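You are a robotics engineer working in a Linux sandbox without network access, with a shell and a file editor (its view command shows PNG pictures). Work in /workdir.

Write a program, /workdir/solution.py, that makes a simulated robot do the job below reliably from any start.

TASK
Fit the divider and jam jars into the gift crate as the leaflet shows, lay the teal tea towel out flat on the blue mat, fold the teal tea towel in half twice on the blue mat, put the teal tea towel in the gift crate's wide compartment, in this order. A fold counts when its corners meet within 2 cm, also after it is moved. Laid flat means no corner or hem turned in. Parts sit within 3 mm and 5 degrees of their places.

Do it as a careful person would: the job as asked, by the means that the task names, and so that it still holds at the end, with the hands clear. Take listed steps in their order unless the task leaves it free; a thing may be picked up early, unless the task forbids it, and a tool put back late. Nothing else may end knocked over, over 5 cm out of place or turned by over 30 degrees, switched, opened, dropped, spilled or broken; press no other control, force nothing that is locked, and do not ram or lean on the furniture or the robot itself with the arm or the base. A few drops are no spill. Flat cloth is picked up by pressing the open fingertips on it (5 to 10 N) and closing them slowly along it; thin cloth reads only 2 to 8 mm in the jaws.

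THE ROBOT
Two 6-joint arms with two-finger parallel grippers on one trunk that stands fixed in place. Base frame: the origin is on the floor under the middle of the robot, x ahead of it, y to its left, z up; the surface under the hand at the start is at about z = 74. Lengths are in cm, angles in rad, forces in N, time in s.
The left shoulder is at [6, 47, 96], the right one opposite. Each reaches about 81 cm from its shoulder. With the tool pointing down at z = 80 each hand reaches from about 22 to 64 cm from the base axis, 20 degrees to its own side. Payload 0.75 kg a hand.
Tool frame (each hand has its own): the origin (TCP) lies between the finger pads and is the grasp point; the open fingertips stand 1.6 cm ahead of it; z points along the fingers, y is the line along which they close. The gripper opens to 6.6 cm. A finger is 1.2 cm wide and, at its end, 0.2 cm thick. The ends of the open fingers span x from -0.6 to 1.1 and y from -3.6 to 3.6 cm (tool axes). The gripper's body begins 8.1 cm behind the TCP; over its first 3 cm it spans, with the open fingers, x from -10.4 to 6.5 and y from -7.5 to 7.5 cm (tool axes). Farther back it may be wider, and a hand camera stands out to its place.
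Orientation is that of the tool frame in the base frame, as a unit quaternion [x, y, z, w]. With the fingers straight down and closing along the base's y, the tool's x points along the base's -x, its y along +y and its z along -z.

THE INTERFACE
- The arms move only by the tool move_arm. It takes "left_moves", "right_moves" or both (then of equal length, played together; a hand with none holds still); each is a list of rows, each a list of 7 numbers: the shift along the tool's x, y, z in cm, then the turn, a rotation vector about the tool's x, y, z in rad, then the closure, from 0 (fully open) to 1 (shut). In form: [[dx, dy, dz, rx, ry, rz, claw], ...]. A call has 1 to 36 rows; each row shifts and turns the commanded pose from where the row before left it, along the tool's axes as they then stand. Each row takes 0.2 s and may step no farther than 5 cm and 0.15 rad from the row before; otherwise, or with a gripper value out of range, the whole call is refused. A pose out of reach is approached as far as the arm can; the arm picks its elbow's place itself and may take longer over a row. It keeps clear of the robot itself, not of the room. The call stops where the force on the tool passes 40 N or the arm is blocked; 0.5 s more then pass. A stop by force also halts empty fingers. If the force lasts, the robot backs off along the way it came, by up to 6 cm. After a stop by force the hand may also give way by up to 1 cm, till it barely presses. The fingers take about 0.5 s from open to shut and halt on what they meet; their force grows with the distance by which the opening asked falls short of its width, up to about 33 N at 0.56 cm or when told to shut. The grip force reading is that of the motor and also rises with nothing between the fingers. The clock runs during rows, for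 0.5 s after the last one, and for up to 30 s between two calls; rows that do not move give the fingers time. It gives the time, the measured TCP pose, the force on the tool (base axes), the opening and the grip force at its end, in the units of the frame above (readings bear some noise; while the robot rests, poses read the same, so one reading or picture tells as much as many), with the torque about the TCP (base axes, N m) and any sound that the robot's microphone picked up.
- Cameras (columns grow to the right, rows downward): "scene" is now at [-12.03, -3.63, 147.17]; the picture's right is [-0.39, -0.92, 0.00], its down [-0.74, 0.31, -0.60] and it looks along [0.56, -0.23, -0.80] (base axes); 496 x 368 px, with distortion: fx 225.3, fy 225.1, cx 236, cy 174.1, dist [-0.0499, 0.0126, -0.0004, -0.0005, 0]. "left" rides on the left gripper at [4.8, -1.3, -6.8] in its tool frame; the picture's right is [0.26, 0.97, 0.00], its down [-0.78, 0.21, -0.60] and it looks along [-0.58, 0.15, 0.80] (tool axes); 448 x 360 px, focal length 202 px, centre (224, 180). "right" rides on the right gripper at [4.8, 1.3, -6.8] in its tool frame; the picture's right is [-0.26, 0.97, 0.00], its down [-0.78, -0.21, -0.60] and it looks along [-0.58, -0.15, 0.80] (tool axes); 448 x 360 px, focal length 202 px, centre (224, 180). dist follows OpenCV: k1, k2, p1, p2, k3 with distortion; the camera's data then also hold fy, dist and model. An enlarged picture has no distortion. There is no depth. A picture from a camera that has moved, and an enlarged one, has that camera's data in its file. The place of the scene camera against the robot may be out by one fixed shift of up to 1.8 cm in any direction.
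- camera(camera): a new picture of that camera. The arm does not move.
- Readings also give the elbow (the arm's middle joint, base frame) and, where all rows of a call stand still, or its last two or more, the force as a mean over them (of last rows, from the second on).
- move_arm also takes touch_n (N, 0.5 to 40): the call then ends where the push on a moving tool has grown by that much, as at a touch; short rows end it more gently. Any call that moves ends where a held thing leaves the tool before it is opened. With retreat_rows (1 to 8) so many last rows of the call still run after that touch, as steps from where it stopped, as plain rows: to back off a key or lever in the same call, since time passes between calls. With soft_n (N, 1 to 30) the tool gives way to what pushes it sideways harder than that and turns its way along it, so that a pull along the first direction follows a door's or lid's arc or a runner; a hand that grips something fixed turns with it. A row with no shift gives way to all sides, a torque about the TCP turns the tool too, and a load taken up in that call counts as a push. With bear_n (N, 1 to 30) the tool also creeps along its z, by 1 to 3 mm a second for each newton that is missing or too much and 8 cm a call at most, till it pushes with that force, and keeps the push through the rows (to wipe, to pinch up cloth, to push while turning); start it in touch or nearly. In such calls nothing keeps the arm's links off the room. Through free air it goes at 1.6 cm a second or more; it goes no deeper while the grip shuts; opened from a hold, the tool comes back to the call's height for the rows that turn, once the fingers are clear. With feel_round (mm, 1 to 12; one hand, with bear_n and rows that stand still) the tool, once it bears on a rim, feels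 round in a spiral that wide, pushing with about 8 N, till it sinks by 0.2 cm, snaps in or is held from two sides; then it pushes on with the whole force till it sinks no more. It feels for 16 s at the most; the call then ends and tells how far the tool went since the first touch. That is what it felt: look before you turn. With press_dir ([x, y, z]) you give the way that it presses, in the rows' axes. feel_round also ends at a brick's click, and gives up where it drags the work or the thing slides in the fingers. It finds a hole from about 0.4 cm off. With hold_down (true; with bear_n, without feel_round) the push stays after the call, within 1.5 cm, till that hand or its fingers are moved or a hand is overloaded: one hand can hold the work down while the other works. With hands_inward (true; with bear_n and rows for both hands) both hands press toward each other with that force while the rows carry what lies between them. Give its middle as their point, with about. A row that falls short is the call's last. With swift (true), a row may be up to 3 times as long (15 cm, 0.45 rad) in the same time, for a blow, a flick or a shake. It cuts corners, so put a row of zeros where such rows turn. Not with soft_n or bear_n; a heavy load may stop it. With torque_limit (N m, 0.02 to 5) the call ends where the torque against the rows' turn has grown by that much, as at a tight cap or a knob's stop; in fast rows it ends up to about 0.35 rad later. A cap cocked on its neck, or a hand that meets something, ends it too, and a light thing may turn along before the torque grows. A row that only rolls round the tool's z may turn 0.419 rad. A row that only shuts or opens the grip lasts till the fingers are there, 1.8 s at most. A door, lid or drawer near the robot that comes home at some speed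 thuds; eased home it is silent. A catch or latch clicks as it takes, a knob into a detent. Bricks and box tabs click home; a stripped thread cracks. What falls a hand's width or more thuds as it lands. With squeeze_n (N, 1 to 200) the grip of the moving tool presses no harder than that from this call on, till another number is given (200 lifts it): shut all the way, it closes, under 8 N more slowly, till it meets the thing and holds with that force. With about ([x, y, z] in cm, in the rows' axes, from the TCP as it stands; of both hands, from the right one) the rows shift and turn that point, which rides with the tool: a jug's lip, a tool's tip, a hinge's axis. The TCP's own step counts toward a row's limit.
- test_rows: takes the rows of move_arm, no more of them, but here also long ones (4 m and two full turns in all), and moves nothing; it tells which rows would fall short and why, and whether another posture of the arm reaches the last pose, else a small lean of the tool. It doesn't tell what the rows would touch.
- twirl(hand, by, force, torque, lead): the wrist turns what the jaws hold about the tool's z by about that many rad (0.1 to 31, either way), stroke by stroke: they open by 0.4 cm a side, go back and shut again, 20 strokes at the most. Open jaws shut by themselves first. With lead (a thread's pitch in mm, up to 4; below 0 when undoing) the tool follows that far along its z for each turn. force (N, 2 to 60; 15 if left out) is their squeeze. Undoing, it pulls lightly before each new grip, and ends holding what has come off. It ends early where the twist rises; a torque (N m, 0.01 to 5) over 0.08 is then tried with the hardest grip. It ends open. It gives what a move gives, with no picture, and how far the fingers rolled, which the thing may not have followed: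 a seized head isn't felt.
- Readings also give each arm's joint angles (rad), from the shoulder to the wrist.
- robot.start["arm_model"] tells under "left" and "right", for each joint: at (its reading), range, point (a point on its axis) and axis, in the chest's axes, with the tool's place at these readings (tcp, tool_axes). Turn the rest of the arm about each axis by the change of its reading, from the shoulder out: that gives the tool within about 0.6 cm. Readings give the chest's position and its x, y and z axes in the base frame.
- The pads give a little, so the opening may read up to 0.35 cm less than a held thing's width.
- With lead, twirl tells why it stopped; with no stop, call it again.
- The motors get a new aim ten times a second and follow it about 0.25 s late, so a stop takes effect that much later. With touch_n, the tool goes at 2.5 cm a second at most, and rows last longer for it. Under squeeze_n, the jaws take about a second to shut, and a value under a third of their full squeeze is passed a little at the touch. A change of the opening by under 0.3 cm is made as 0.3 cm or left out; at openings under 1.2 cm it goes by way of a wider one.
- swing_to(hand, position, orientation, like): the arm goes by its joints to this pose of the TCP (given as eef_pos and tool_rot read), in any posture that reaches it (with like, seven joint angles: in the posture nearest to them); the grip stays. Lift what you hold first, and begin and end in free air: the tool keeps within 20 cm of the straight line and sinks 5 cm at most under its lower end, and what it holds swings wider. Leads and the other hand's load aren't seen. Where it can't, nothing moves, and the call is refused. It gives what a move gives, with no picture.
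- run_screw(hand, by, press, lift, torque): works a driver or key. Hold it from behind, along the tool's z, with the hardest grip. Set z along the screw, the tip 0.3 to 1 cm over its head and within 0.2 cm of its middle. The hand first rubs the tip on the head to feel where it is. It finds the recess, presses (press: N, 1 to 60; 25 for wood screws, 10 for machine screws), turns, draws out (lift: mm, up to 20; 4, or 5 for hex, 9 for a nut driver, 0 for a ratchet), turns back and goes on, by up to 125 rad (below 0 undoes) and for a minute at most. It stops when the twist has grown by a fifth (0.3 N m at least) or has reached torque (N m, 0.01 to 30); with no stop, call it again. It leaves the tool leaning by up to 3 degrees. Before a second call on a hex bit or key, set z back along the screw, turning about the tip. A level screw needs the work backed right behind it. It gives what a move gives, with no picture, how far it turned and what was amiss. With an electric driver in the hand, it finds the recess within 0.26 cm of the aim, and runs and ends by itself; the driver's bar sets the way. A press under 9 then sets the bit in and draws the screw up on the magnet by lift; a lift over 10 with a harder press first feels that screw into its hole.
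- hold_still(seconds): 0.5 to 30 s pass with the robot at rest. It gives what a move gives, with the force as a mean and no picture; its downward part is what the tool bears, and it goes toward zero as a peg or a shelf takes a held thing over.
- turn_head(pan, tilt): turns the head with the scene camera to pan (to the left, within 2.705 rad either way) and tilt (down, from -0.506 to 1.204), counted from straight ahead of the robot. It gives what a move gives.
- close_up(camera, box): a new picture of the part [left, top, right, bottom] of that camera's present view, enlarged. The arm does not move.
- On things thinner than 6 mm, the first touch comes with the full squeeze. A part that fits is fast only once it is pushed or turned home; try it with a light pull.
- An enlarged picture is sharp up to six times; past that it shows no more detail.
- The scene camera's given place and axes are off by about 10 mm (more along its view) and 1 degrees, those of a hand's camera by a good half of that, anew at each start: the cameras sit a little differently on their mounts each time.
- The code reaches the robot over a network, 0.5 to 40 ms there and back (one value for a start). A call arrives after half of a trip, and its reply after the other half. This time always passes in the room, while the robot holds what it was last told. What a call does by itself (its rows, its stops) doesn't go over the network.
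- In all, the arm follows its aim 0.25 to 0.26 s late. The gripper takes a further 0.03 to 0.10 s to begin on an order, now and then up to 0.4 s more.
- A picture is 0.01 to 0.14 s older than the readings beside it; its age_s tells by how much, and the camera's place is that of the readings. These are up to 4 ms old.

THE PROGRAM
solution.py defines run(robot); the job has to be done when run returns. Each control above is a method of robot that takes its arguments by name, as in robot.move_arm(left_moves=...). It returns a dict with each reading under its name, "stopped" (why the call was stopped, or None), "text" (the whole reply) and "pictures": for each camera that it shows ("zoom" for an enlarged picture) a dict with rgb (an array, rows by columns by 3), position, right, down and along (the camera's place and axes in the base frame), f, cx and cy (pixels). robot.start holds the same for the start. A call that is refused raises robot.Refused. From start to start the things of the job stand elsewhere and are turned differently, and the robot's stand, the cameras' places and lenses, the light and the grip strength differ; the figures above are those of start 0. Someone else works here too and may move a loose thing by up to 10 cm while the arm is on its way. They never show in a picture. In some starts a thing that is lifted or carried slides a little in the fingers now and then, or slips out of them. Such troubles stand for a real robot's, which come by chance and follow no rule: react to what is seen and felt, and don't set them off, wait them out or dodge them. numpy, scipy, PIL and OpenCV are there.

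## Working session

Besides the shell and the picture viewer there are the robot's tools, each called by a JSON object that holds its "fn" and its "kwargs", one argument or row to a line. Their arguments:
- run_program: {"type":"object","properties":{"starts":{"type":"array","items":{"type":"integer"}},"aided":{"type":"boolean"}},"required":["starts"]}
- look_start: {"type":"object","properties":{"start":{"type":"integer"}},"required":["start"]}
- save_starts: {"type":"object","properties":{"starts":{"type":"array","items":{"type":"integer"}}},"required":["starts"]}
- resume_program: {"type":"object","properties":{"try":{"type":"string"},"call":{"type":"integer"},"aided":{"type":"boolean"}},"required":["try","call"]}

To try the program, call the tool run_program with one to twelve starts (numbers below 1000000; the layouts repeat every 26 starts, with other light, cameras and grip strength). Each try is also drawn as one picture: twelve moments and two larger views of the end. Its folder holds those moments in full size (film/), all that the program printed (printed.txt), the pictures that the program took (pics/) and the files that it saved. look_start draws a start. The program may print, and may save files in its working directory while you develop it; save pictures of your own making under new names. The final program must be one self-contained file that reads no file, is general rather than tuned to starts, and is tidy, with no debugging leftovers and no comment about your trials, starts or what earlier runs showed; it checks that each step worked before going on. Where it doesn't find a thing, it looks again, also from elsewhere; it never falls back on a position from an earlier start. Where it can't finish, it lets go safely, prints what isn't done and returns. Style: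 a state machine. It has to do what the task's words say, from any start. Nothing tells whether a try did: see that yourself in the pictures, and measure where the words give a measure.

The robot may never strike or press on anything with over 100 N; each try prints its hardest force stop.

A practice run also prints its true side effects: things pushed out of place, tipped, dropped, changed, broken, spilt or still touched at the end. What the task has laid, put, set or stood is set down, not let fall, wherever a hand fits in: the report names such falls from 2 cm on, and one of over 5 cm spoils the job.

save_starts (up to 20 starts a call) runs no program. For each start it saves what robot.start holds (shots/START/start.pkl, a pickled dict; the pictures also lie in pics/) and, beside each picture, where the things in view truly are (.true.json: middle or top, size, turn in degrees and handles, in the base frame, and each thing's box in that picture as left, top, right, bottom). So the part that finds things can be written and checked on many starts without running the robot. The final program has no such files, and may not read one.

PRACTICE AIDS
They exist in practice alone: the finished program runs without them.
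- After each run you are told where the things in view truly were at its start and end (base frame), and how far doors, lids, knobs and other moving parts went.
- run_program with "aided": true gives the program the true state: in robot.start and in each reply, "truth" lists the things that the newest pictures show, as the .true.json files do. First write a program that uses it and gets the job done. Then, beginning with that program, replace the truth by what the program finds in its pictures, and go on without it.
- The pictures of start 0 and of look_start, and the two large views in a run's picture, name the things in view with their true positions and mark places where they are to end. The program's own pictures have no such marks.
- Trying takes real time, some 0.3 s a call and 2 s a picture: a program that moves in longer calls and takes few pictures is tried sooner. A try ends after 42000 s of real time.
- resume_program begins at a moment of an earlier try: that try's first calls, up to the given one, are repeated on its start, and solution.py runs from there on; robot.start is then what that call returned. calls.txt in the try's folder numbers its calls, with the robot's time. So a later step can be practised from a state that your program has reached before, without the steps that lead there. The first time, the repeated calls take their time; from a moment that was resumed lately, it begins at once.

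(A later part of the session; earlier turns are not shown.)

```bash
cd /workdir && cat src/50_packer.py src/90_main.py
```

```text
# ---------------------------------------------------------------- divider and jars

GRIP_DEPTH = 1.5
JAR_WIDTH, JAR_LIFT = 4.3, 8.0
CARRY_TOP = LID_TOP + JAR_LIFT
DIVIDER_TILT = -0.15


def divider_pose(x, y, foot, tilt):
    """The divider's top face when the middle of its foot is at this height and this far from its place."""
    return Pose([SLOT_X + x, y, foot], rot_y(tilt)) @ Pose(DIVIDER[2] * UP)


def stands(lid):
    return lid.tilt < 0.25 and abs(lid.p[2] - LID_TOP) < 0.4


def lies_on_floor(lid):
    return lid(-JAR_HEIGHT / 2 * UP)[2] < LYING_HEIGHT + 0.7 and np.all(np.abs(lid.p[:2]) < CRATE_HALF)


def way_off_walls(lid):
    """The shift that leaves room for the fingers round a lid in the wide compartment."""
    xy = lid(-LID_HEIGHT / 2 * UP)[:2] - [WIDE_X, 0]
    return np.clip(xy, 5 - WIDE_HALF, WIDE_HALF - 5) - xy


class Packer(Rig):
    """Fits the parts into the crate with the right hand. Their poses (top faces) are kept in the crate's frame."""

    def __init__(self, robot):
        super().__init__(robot)
        self.plan = self.crate = self.divider = self.held = self.origin = None
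        self.lids, self.strays, self.divider_fitted = {}, [], False

    # -- looking

    def read_plan(self):
        self.park(self.right)
        for y in (-15, -40, 10, 35):
            self.plan = self.plan or read_leaflet(self.survey(self.mat + [30, y], (5, 30), (TABLE_Z, TABLE_Z + 22)))
        self.plan = self.plan or self.search(read_leaflet, self.mat + [30, -15], (5, 45), (TABLE_Z, TABLE_Z + 22))
        if not self.plan:
            raise Retry("the leaflet could not be read")

    def survey_crate(self):
        """Finds the crate and its parts; what the head cannot make out is looked for from the hand."""
        self.park(self.right)
        guesses = self.search(guess_crate, np.array([48, -20]), (28, 55))
        if self.crate:
            guesses = [guess for guess in guesses if abs(wrap(guess.yaw - self.crate.yaw)) < np.pi / 4] + [self.crate]
        if not guesses:
            raise Retry("the crate is not in view")
        view = self.survey(guesses[0].p[:2], (23, 23), (TABLE_Z, TABLE_Z + LID_TOP))
        crate = fit_crate(view, guesses, 1.6, 0.35) or fit_crate(self.look_over(self.right, guesses[0].p[:2]), guesses, 1.6, 0.35)
        if crate is None:
            raise Retry("the crate could not be made out")
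        lids = {colour: crate @ lid for colour, lid in self.lids.items() if shows_lid(view, colour, crate @ lid)}
        lids |= find_lids(view, crate)
        divider = crate @ self.divider if self.divider_fitted else None
        if divider is None or len(lids) < len(POCKETS):
            other = self.look_over(self.right, crate.p[:2])
            dbg('crate', 'second look' if divider else 'two views', list(lids), keep=(view, crate, other))  # DBG
            lids, divider = find_lids(other, crate) | lids, divider or locate_divider((view, other), crate)
        self.crate, self.divider = crate, divider and between_walls(crate.inv() @ divider)
        self.lids = {colour: crate.inv() @ lid for colour, lid in lids.items()}
        if not self.sight_crate(view, 0.8) and not self.sight_crate(self.look_over(self.right, crate.p[:2]), 0.7):
            self.crate = None
            raise Retry("the crate could not be made out")
        self.lids = {colour: self.crate.inv() @ lid for colour, lid in lids.items()}

    def crate_in(self, view, least):
        for lid in self.lids.values():
            view.hide((self.crate @ lid)(JAR_BODY))
        if self.divider:
            view.hide((self.crate @ self.divider)(DIVIDER_BODY))
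        crate = fit_crate(view, [self.crate], 0.8, least)
        dbg('crate', '%.2f' % fit_crate.share, crate and self.crate.inv()(crate.p), keep=fit_crate.share < 0.7 and (view, self.crate))  # DBG
        return crate

    def sight_crate(self, view, least=0.6):
        """Corrects the crate's pose from a picture; one from the hand makes it right for the arm's present posture."""
        crate = self.crate_in(view, least)
        self.crate = crate or self.crate
        return crate is not None

    def look_round(self, xy, half):
        """Pictures of this place from the head and, from three sides, from the hand."""
        arm = self.right
        self.park(arm)
        views = [self.survey(xy, (half, half), (TABLE_Z, TABLE_Z + LID_TOP))]
        for yaw in heading(xy - arm.shoulder[:2]) + np.array([-2.0, 0, 2.0]):
            pose = arm.reach(at(xy - 5.5 * along(yaw), TABLE_Z + 15), yaw, 0.2 * along(yaw))
            if pose and self.is_clear(pose):
                self.go(arm, pose, opening=FULL_OPENING)
                views.append(self.look(arm))
        return views

    def sight_jar(self, colour):
        """Finds a jar that may have toppled."""
        views = self.look_round(self.crate.p[:2], 28)
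        dbg('WIDE', colour, keep=views)  # DBG
        near = find_spot(views, colour, self.crate.p, 26)
        views = self.look_round(near[:2], 15)
        spot = find_spot(views, colour, near, 8)
        for view, other in itertools.product(views, (self.crate @ self.lids[c] for c in self.lids if c != colour)):
            if dist(other.p[:2], view.pose.p[:2]) < dist(spot[:2], view.pose.p[:2]):
                view.hide(other(JAR_BODY))
        lid = locate_standing_jar(views, colour, spot, self.crate) or locate_toppled_jar(views, colour, spot, self.crate)
        dbg_jar(self, colour, near, lid, views)  # DBG
        if lid is None:
            raise Retry(f"the {colour} jar is not in view")
        lid = self.crate.inv() @ lid
        self.lids[colour] = Pose(at(lid.p, LID_TOP)) if stands(lid) else lid

    def sight_divider(self):
        """Finds the divider, which may have toppled, and gives its pose in the crate."""
        views = self.look_round(self.crate([SLOT_X / 2, 0, 0])[:2], 25)
        for view, lid in itertools.product(views, self.lids.values()):
            view.hide((self.crate @ lid)(JAR_BODY))
        divider = locate_toppled_divider(views, self.crate)
        dbg_div(self, divider, views)  # DBG
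        if divider is None:
            raise Retry("the divider is not in view")
        return self.crate.inv() @ divider

    def place_of(self, colour):
        return Pose(at(POCKETS[self.plan.index(colour)], LID_TOP))

    def loose_jars(self):
        """The jars that are not in their pockets, the one nearest to the rack first; those not seen come last."""
        loose = [c for c in self.plan if c not in self.lids or dist(self.lids[c].p, self.place_of(c).p) > 0.8]
        return sorted(loose, key=lambda c: self.lids[c].p[0] if c in self.lids else np.inf)

    # -- holding

    def is_clear(self, pose):
        """Whether the gripper's body stays off the trunk, the crate with its jars, and the leaflet behind the mat."""
        body = pose(HAND_BODY)
        x, y, height = (self.crate.inv()(body)).T
        crate_top = np.select([np.abs(x - POCKETS[0, 0]) < LID_RADIUS + 1, np.abs(x - SLOT_X) < 2],
                              [LID_TOP, DIVIDER_TOP], CRATE_RIM)
        for lid in self.lids.values():
            crate_top[np.hypot(x - lid.p[0], y - lid.p[1]) < LID_RADIUS + 1] = LID_TOP
        return not np.any((body[:, 0] < TRUNK_FRONT + 1) & (body[:, 2] < TRUNK_TOP + 0.8)
                          | (body[:, 0] > LEAFLET_FRONT + 0.4 * height) & (body[:, 1] < 21)
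                          | (np.abs(x) < CRATE_HALF[0] + 1) & (np.abs(y) < CRATE_HALF[1] + 1) & (height < crate_top + 0.8))

    def grasp_for(self, places, turns):
        """The tool's pose against a part's top face that best reaches it at all these places; the fingers close
        across the crate, turned from that by one of `turns`."""
        options = []
        for yaw, lean in itertools.product(np.add.outer([-np.pi / 2, np.pi / 2], turns).ravel(), np.arange(-0.4, 0.41, 0.05)):
            R = pointing_down(yaw, lean * along(yaw))
            grasp = Pose(-GRIP_DEPTH * UP - FINGERTIP * R[:, 2], R)
            margin = min(self.right.margin(self.crate @ place @ grasp) for place in places)
            options.append((min(margin, 0.25) - 0.5 * abs(lean) - 0.1 * abs(np.cos(yaw)) + 0.01 * margin, margin, grasp))
        _, margin, grasp = max(options, key=lambda option: option[0] - 10 * (option[1] < 0.02))
        if margin < 0.02:
            raise Retry("a part is out of reach")
        return grasp

    def approach(self, pose, opening, height=4.0):
        self.go(self.right, pose.raised(height + 4), pose.raised(height), opening=opening)
        return self.look(self.right)

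    def take(self, part, grasp, width):
        """Grips the part whose top face is at this pose."""
        arm = self.right
        self.go(arm, (part @ grasp).raised(1.2), step=1.2)
        self.go(arm, part @ grasp, step=0.6)
        self.grip([arm], 0)
        dbg('take', arm.width, arm.pose.p - arm.goal.p)  # DBG
        if abs(arm.width - width) > 0.35:
            self.let_go(width + 1.2)
            raise Retry("the grip missed")
        self.held, self.origin = arm.pose.inv() @ part, self.crate.inv() @ part

    @property
    def carried(self):
        """The held part's pose in the crate's frame."""
        return self.crate.inv() @ self.right.pose @ self.held

    def check_hold(self):
        if self.right.width < 0.5:
            dbg('SLIP', self.carried.p)  # DBG
            self.held = None
            raise Retry("a part slipped out of the fingers")

    def carry(self, *places, step, free=True):
        """Takes the held part through these poses."""
        self.go(self.right, *(self.crate @ place @ self.held.inv() for place in places), step=step, free=free)
        self.check_hold()

    def lift(self, top):
        self.carry(Pose(at(self.carried.p, top), self.carried.R), step=1.2)

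    def sweep(self, place, way):
        """Slides the held part to this pose, pushing on along `way` while friction holds it back; gives the last aim."""
        for extra in np.arange(0.3, 1.31, 0.2):
            aim = place.shifted(np.multiply(way, extra))
            self.carry(aim, step=0.15, free=False)
            if (self.carried.p - place.p) @ way > -0.05:
                break
        dbg('sweep', extra, self.carried([0, 0, -4.8]) - [SLOT_X, 0, 0], self.right.force)  # DBG
        return aim

    def seat(self, force, lowest):
        """Presses the held part down for as long as it sinks, or to about `lowest`; gives its top's height."""
        for _ in range(8):
            before = self.carried.p[2]
            self.press(self.right, force, np.zeros((8, 3)), [0] * 8)
            self.check_hold()
            if self.carried.p[2] > before - 0.1 or self.carried.p[2] < lowest:
                break
        return self.carried.p[2]

    def ease_off(self, height):
        self.jump(self.right, self.right.pose.raised(height))

    def let_go(self, opening):
        self.grip([self.right], opening, count=3, wait=1)
        self.held = None
        self.ease_off(0.8)
        self.go(self.right, self.right.pose.raised(6), step=1.5)

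    def set_down(self, place, by_height):
        self.lift(by_height)
        self.carry(Pose(at(place.p, by_height), place.R), place.raised(1), step=1.5)
        self.seat(4, place.p[2] - 0.2)
        self.let_go(self.right.width + 1.2)

    def put_back(self):
        """Sets the held part down where it was taken from; the divider goes in askew, to clear the walls."""
        if self.right.width > 2:
            self.set_down(self.origin, CARRY_TOP)
        else:
            self.set_down(Pose(self.origin.p * [1, 0, 1], rot_z(0.2)), self.origin.p[2] + JAR_LIFT)

    # -- the divider

    def insert_divider(self, side):
        """Lands the divider on the nearer posts, slides one end to its wall so that the other clears the rim,
        and sweeps the low edge across until it catches in both slots."""
        self.lift(DIVIDER_TOP + 6.4)
        self.carry(divider_pose(0.75, -0.15 * side, 6.5, DIVIDER_TILT), step=1.0)
        self.divider = self.carried
        self.sight_crate(self.look(self.right))
        self.carry(divider_pose(0.75, -0.15 * side, 4.7, DIVIDER_TILT), step=0.4)
        posts = self.seat(5, DIVIDER_TOP + 2) - DIVIDER[2]
        dbg('landed', self.carried([0, 0, -4.8]) - [SLOT_X, 0, 0])  # DBG
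        self.ease_off(0.2)
        aim = self.sweep(divider_pose(0.7, 0.25 * side, posts - 0.05, DIVIDER_TILT), [0, side, 0])
        self.carry(aim.raised(-0.4), step=0.15, free=False)
        foot = self.carried.p[2] - DIVIDER[2]
        dbg('sweep drop %.2f' % (posts - foot))  # DBG
        seated = foot > posts - 0.75 and self.sweep_into_slots(min(posts, foot))
        dbg('seated', seated, self.carried.p)  # DBG
        if not seated:
            self.ease_off(0.5)
            self.level_divider()
        return seated

    def sweep_into_slots(self, foot):
        self.carry(divider_pose(0.6, 0, foot - 0.4, DIVIDER_TILT), step=0.15, free=False)
        self.sweep(divider_pose(-0.25, 0, foot - 0.6, DIVIDER_TILT), [-1, 0, 0])
        self.carry(divider_pose(-0.4, 0, foot - 1.0, 0), divider_pose(-0.15, 0, foot - 1.4, 0), step=0.15, free=False)
        return self.seat(5, DIVIDER_TOP - 0.3) < DIVIDER_TOP + 0.7

    def level_divider(self):
        """Presses the divider on the crate's end wall, which levels it if it has turned in the fingers."""
        ledge = divider_pose(CRATE_WALL / 2 - CRATE_HALF[0] - SLOT_X, 0, CRATE_RIM, 0)
        self.lift(ledge.p[2] + 3.5)
        self.carry(ledge.raised(3.5), step=1.0)
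        self.carry(ledge.raised(0.6), step=0.4, free=False)
        self.seat(5, ledge.p[2] - 0.5)
        dbg('levelled', self.carried.p - ledge.p)  # DBG
        self.ease_off(0.5)

    def fit_divider(self):
        grasp = self.grasp_for([self.divider, divider_pose(0, 0, CRATE_FLOOR, 0), divider_pose(0, 0, 7, DIVIDER_TILT)], [0.0])
        view = self.approach(self.crate @ self.divider @ grasp, 3.2, 5.5)
        if not shows_divider(view, self.crate @ self.divider) or not self.sight_crate(view):
            raise Retry("the divider is not where it was")
        self.take(self.crate @ self.divider, grasp, DIVIDER[0] - 0.1)
        self.held = Pose(self.held.p * [1, 0, 1], grasp.R.T)
        if not any(self.insert_divider(side) for side in (1, -1) * 2):
            raise Retry("the divider does not go into its slots")
        self.let_go(2.6)

    # -- the jars

    def lid_offset(self, view, colour):
        """How much higher than reckoned the held lid shows in the hand's picture."""
        reckoned = self.right.pose @ self.held
        lid = fit_lid(view, colour, reckoned, np.outer(np.arange(-1.6, 0.8, 0.1), UP), (0.02, 0.1, 0.3))
        dbg('held', lid and (self.right.pose.inv() @ lid).p, '%.2f' % fit_lid.share, keep=lid is None and (view, self.crate))  # DBG
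        return lid and lid.p[2] - reckoned.p[2]

    def follow_slide(self, colour, offset):
        """Looks whether the jar has slid down in the fingers since its lid had this offset, and allows for that."""
        view = self.look(self.right)
        now = self.lid_offset(view, colour)
        if None not in (now, offset) and now < offset - 0.35:
            dbg('SLIDE %.2f' % (now - offset))  # DBG
            self.held = self.held @ Pose((now - offset) * UP)
        return view

    def insert_jar(self, colour, aim, offset):
        """Lowers the jar onto its pocket and presses lightly; if it stays on the rim it is lifted again."""
        self.carry(aim.raised(3.6), step=1.0)
        view = self.follow_slide(colour, offset)
        view.hide((self.right.pose @ self.held)(JAR_BODY))
        if not self.crate_in(view, 0.25) and not self.crate_in(self.survey(self.crate.p[:2], (23, 23)), 0.3):
            raise Retry("the crate is not where it was")
        self.carry(aim.raised(2.8), step=0.4)
        self.carry(aim.raised(1.7), step=0.3, free=False)
        dbg('over', self.carried([0, 0, -6.8]) - at(self.place_of(colour).p, 0.6))  # DBG
        seated = self.seat(3, LID_TOP) < LID_TOP + 0.6
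        if not seated:
            self.ease_off(0.6)
            self.lift(LID_TOP + 4.4)
        dbg('jar', seated)  # DBG
        return seated

    def fit_jar(self, colour):
        place, lid = self.place_of(colour), self.lids[colour]
        grasp = self.grasp_for([pose.raised(h) for pose in (lid, place) for h in (0, JAR_LIFT)], np.linspace(-0.6, 0.6, 5))
        if not self.sight_crate(self.approach(self.crate @ place @ grasp, 5.8)):
            raise Retry("the crate is not where it was")
        lid = standing_lid(self.approach(self.crate @ lid @ grasp, 5.8), colour, self.crate @ lid, 0.9, 0.05)
        if lid is None:
            raise Retry(f"the {colour} jar is not where it was")
        self.take(lid, grasp, JAR_WIDTH)
        del self.lids[colour]
        offset = self.lid_offset(self.look(self.right), colour)
        self.lift(CARRY_TOP)
        self.carry(place.raised(JAR_LIFT), step=2.5)
        self.follow_slide(colour, offset)
        if not any(self.insert_jar(colour, place.shifted([0, y, 0]), offset) for y in (0, -0.17, 0.17, -0.33)):
            raise Retry(f"the {colour} jar does not go into its pocket")
        self.lids[colour] = place
        self.let_go(5.3)

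    # -- a jar that has toppled

    def drag_off_walls(self, colour):
        """Sets the fingertips astride the lying jar and slides it toward the compartment's middle."""
        arm, lid = self.right, self.crate @ self.lids[colour]
        top, shift = at(lid(-JAR_HEIGHT / 2 * UP), TABLE_Z + 5.8), self.crate.R @ at(way_off_walls(self.lids[colour]), 0)
        poses = [arm.reach(top, heading(side * lid.R[:, 2]), level=True) for side in (-1, 1)]
        if not any(poses):
            raise Retry(f"the {colour} jar is out of reach")
        pose = max(filter(None, poses), key=arm.margin)
        self.go(arm, pose.raised(8), opening=2.8)
        self.go(arm, pose, step=1.0)
        self.press(arm, 3, np.r_[np.zeros((8, 3)), np.linspace(0, shift + 1.2 * unit(shift), 12)], [2.8] * 20)
        self.ease_off(1.5)

    def free_spots(self, colour):
        """Places in the wide compartment for this jar to stand, the roomiest first."""
        def room(xy):
            return min([dist(xy, lid(-depth * UP)[:2]) for other, lid in self.lids.items() if other != colour
                        for depth in (1, 5)], default=9)

        spots = plan_points((WIDE_X, 0), (6, 9), 3).reshape(-1, 2)
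        return sorted((xy for xy in spots if room(xy) > 6.5), key=lambda xy: 0.1 * dist(xy, (WIDE_X, 0)) - min(room(xy), 9))

    def righting(self, colour):
        """A grasp on the toppled jar's lid and a place for it, such that the hand leans least at both ends. If the
        hand cannot lean far enough to stand it up, the place is one where it lies across the arm's direction."""
        def fits(place, grasp):
            pose = self.crate @ place @ grasp
            return (min(self.right.margin(pose.raised(h)) for h in (0, CARRY_TOP - place.p[2])) > 0.08
                    and all(self.is_clear(pose @ Pose(-back * UP)) for back in (0, 3, 6)))

        lid, spots = self.lids[colour], self.free_spots(colour)
        any_way = heading(lid.R[:, 2]) + np.array(sorted(np.linspace(-3, 3, 17), key=abs))
        crosswise = heading(self.crate.inv()(self.right.shoulder)) + np.array([-1.2, 1.2, -1.6, 1.6, -0.8, 0.8])
        for tilt, height, yaws in ((0, 3.4, any_way), (0.2, 3.6, any_way), (np.pi / 2, 2.2, crosswise)):
            leans = sorted(np.arange(0, 2.2 if tilt > 1 else 1.25, 0.05), key=lambda lean: abs(2 * lean - lid.tilt - tilt))
            for R in (pointing_down(side, (lean, 0)) for lean in leans for side in (0, np.pi)):
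                grasp = Pose(-LID_HEIGHT / 2 * UP - 0.5 * R[:, 2], R)
                for xy, yaw in itertools.product(spots, yaws) if fits(lid, grasp) else ():
                    place = Pose(at(xy, CRATE_FLOOR + height), rot_z(yaw) @ rot_y(tilt)) @ Pose(JAR_HEIGHT / 2 * UP)
                    if fits(place, grasp):
                        dbg('righting', tilt, R[:, 2], xy)  # DBG
                        return grasp, place
        raise Retry(f"the {colour} jar cannot be stood up")

    def stand_up(self, colour):
        grasp, place = self.righting(colour)
        lid = self.crate @ self.lids.pop(colour)
        above = (lid @ grasp).raised(TABLE_Z + CARRY_TOP - lid.p[2])
        self.go(self.right, above, opening=5.6)
        self.take(lid, grasp, JAR_WIDTH)
        self.origin = place
        self.put_back()

    # -- the divider when it has toppled

    def gap_between_jars(self):
        """The place along the divider, near its middle, that is farthest from the jars."""
        def room(y):
            return min([dist(self.divider([0, y, -2])[:2], lid.p[:2]) for lid in self.lids.values()] + [8]) - 0.15 * abs(y)

        return max(np.arange(-6, 6.1, 0.25), key=room)

    def right_divider(self):
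        """Grips the leaning divider by its faces, which turns it square to the fingers, and stands it on its foot."""
        tilt, y = np.arctan2(self.divider.R[0, 2], self.divider.R[2, 2]), self.gap_between_jars()
        level = rot_z(heading(self.divider.R[:, 1]) - np.pi / 2)
        squared = Pose(self.divider([0, y, -2.1]), level @ rot_y(np.clip(tilt, -0.5, 0.35))) @ Pose(GRIP_DEPTH * UP)
        standing = Pose(self.divider([0, y, -DIVIDER[2]]), level) @ Pose((DIVIDER[2] - 2.1 + GRIP_DEPTH) * UP)
        grasp = self.grasp_for([squared, squared.raised(6), standing], [0.0])
        self.go(self.right, (self.crate @ squared @ grasp).raised(7), opening=5.0)
        self.take(self.crate @ squared, grasp, DIVIDER[0] - 0.1)
        self.carry(standing.raised(0.3), step=0.4, free=False)
        self.seat(4, standing.p[2] - 1.2)
        self.let_go(2.6)


# ---------------------------------------------------------------- the job

STEPS = ("fit the divider", "fit the jars", "lay the towel out flat", "fold the towel", "fold the towel again",
         "put the towel in the crate")

# state: (how often it may be entered, the state that follows when it runs into trouble)
STATES = {"set_up": (3, "set_up"),
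          "leaflet": (3, "leaflet"),
          "check_crate": (36, "check_crate"),
          "place_divider": (8, "check_crate"),
          "check_divider": (16, "check_crate"),
          "stand_divider": (6, "check_crate"),
          "place_jars": (12, "check_crate"),
          "check_strays": (16, "check_crate"),
          "drag_jar": (6, "check_crate"),
          "stand_jar": (8, "check_crate"),
          "check_towel": (45, "check_towel"),
          "spread": (9, "check_towel"),
          "untuck": (18, "check_towel"),
          "smooth": (27, "check_towel"),
          "first_fold": (3, "check_towel"),
          "second_fold": (4, "check_towel"),
          "slide_back": (4, "check_towel"),
          "put_away": (4, "check_towel"),
          "check_packed": (3, "check_packed")}


class Job(Folder):
    """The state machine. The checking states look at what has been done so far and name the step that is due."""

    def __init__(self, robot):
        super().__init__(robot)
        self.visits, self.done, self.smoothings = dict.fromkeys(STATES, 0), 0, 0

    def may_enter(self, state):
        return self.visits[state] < STATES[state][0]

    def due(self, done, state):
        self.done = done
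        return state

    def set_up(self):
        self.park(opening=FULL_OPENING)
        self.aim_head((-0.05, -0.15, 0.05)[self.visits["set_up"] - 1])
        for arm in self.arms:
            self.calibrate(arm)
            self.park(arm)
        self.recentre()
        return "leaflet"

    def leaflet(self):
        self.read_plan()
        return "check_crate"

    def check_crate(self):
        self.survey_crate()
        self.divider_fitted = bool(self.divider and dist(self.divider.p, (SLOT_X, 0, DIVIDER_TOP)) < 0.4
                                   and abs(self.divider.yaw) < 0.03)
        if not self.divider_fitted:
            return self.due(0, "place_divider" if self.divider and not self.visits["place_divider"] else "check_divider")
        self.strays = [colour for colour in self.plan if colour in self.strays or colour not in self.lids]
        if self.strays or self.loose_jars():
            return self.due(1, "check_strays" if self.strays else "place_jars")
        return self.due(2, "check_towel")

    def place_divider(self):
        self.fit_divider()
        return "check_crate"

    def check_divider(self):
        divider = self.sight_divider()
        if divider.tilt < 0.25:
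            self.divider = self.divider or between_walls(Pose(divider.p, rot_z(divider.yaw)))
            return "place_divider"
        self.divider = divider
        return "stand_divider" if divider.tilt < 1.2 else None

    def stand_divider(self):
        self.right_divider()
        return "check_crate"

    def place_jars(self):
        for colour in self.loose_jars():
            if colour not in self.strays:
                self.strays.append(colour)
                self.fit_jar(colour)
                self.strays.remove(colour)
        return "check_crate"

    def check_strays(self):
        """A stray is a jar that is missing or gave trouble. One that lies on the floor waits for the standing ones."""
        for colour in self.strays:
            self.sight_jar(colour)
        self.strays = sorted((c for c in self.strays if not stands(self.lids[c])), key=lambda c: -self.lids[c].p[2])
        if not self.strays:
            return "place_jars"
        lid = self.lids[self.strays[0]]
        if lies_on_floor(lid) and len(self.loose_jars()) > len(self.strays):
            return "place_jars"
        return "drag_jar" if lies_on_floor(lid) and np.linalg.norm(way_off_walls(lid)) > 1.3 else "stand_jar"

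    def drag_jar(self):
        self.drag_off_walls(self.strays[0])
        return "check_crate"

    def stand_jar(self):
        self.stand_up(self.strays[0])
        return "check_crate"

    def check_towel(self):
        cloth = self.survey_towel()
        if self.done >= 4 and cloth.is_folded(2):
            return self.due(5, "slide_back" if self.too_far_left() > 0 else "put_away")
        if self.done >= 3 and cloth.is_folded(1):
            return self.due(4, "second_fold")
        tucked = bool(cloth.dog_ears())
        if cloth.is_flat(short=0.8 + 0.25 * self.smoothings, uneven=1.2 + 0.15 * self.smoothings) and not tucked:
            return self.due(3, "first_fold")
        if cloth.is_flat(short=4.5, uneven=4.5) and self.smoothings < 3 - tucked:
            return self.due(2, "untuck" if tucked else "smooth")
        if self.done >= 3: return None  # DBG
        return self.due(2, "spread")

    def spread(self):
        self.smoothings = 0
        self.spread_further()
        return "check_towel"

    def untuck(self):
        self.unroll_corner()
        self.survey_towel()
        return "smooth"

    def smooth(self):
        self.smoothings += 1
        self.pull_taut()
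        return "check_towel"

    def first_fold(self):
        self.fold_lengthwise()
        return "check_towel"

    def second_fold(self):
        self.fold_crosswise()
        return "check_towel"

    def slide_back(self):
        self.slide_right()
        return "check_towel"

    def put_away(self):
        self.survey_crate()
        self.stow()
        return "check_packed"

    def check_packed(self):
        self.park()
        self.survey_crate()
        stowed = self.search(self.shows_stowed_towel, self.crate.p[:2], (20, 20), (TABLE_Z, TABLE_Z + LID_TOP))
        dbg_crate(self)  # DBG
        return self.due(1 if self.loose_jars() else 6 if stowed else 5, None)

    def let_go_safely(self):
        if self.held:
            self.put_back()
        elif self.done >= 2:
            self.put_cloth_down()

    def insist(self, action):
        for _ in range(3):
            try:
                return action()
            except (Retry, self.robot.Refused) as trouble:
                print(trouble)

    def work(self):
        state = "set_up"
        state = getattr(self, 'first_state', state)  # DBG
        while state and self.may_enter(state):
            dbg_state(self, state)  # DBG
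            if state == getattr(self, 'until', 0): return  # DBG
            self.visits[state] += 1
            try:
                state = getattr(self, state)()
            except (Retry, self.robot.Refused) as trouble:
                print(f"{state}: {trouble}")
                dbg('RETRY', state, trouble)  # DBG
                if getattr(self, 'once', 0): return  # DBG
                self.insist(self.let_go_safely)
                state = STATES[state][1]
        self.insist(lambda: self.park(opening=FULL_OPENING))
        print("Not done: " + ", ".join(STEPS[self.done:]) if self.done < len(STEPS) else "Done.")


def run(robot):
    Job(robot).work()
```

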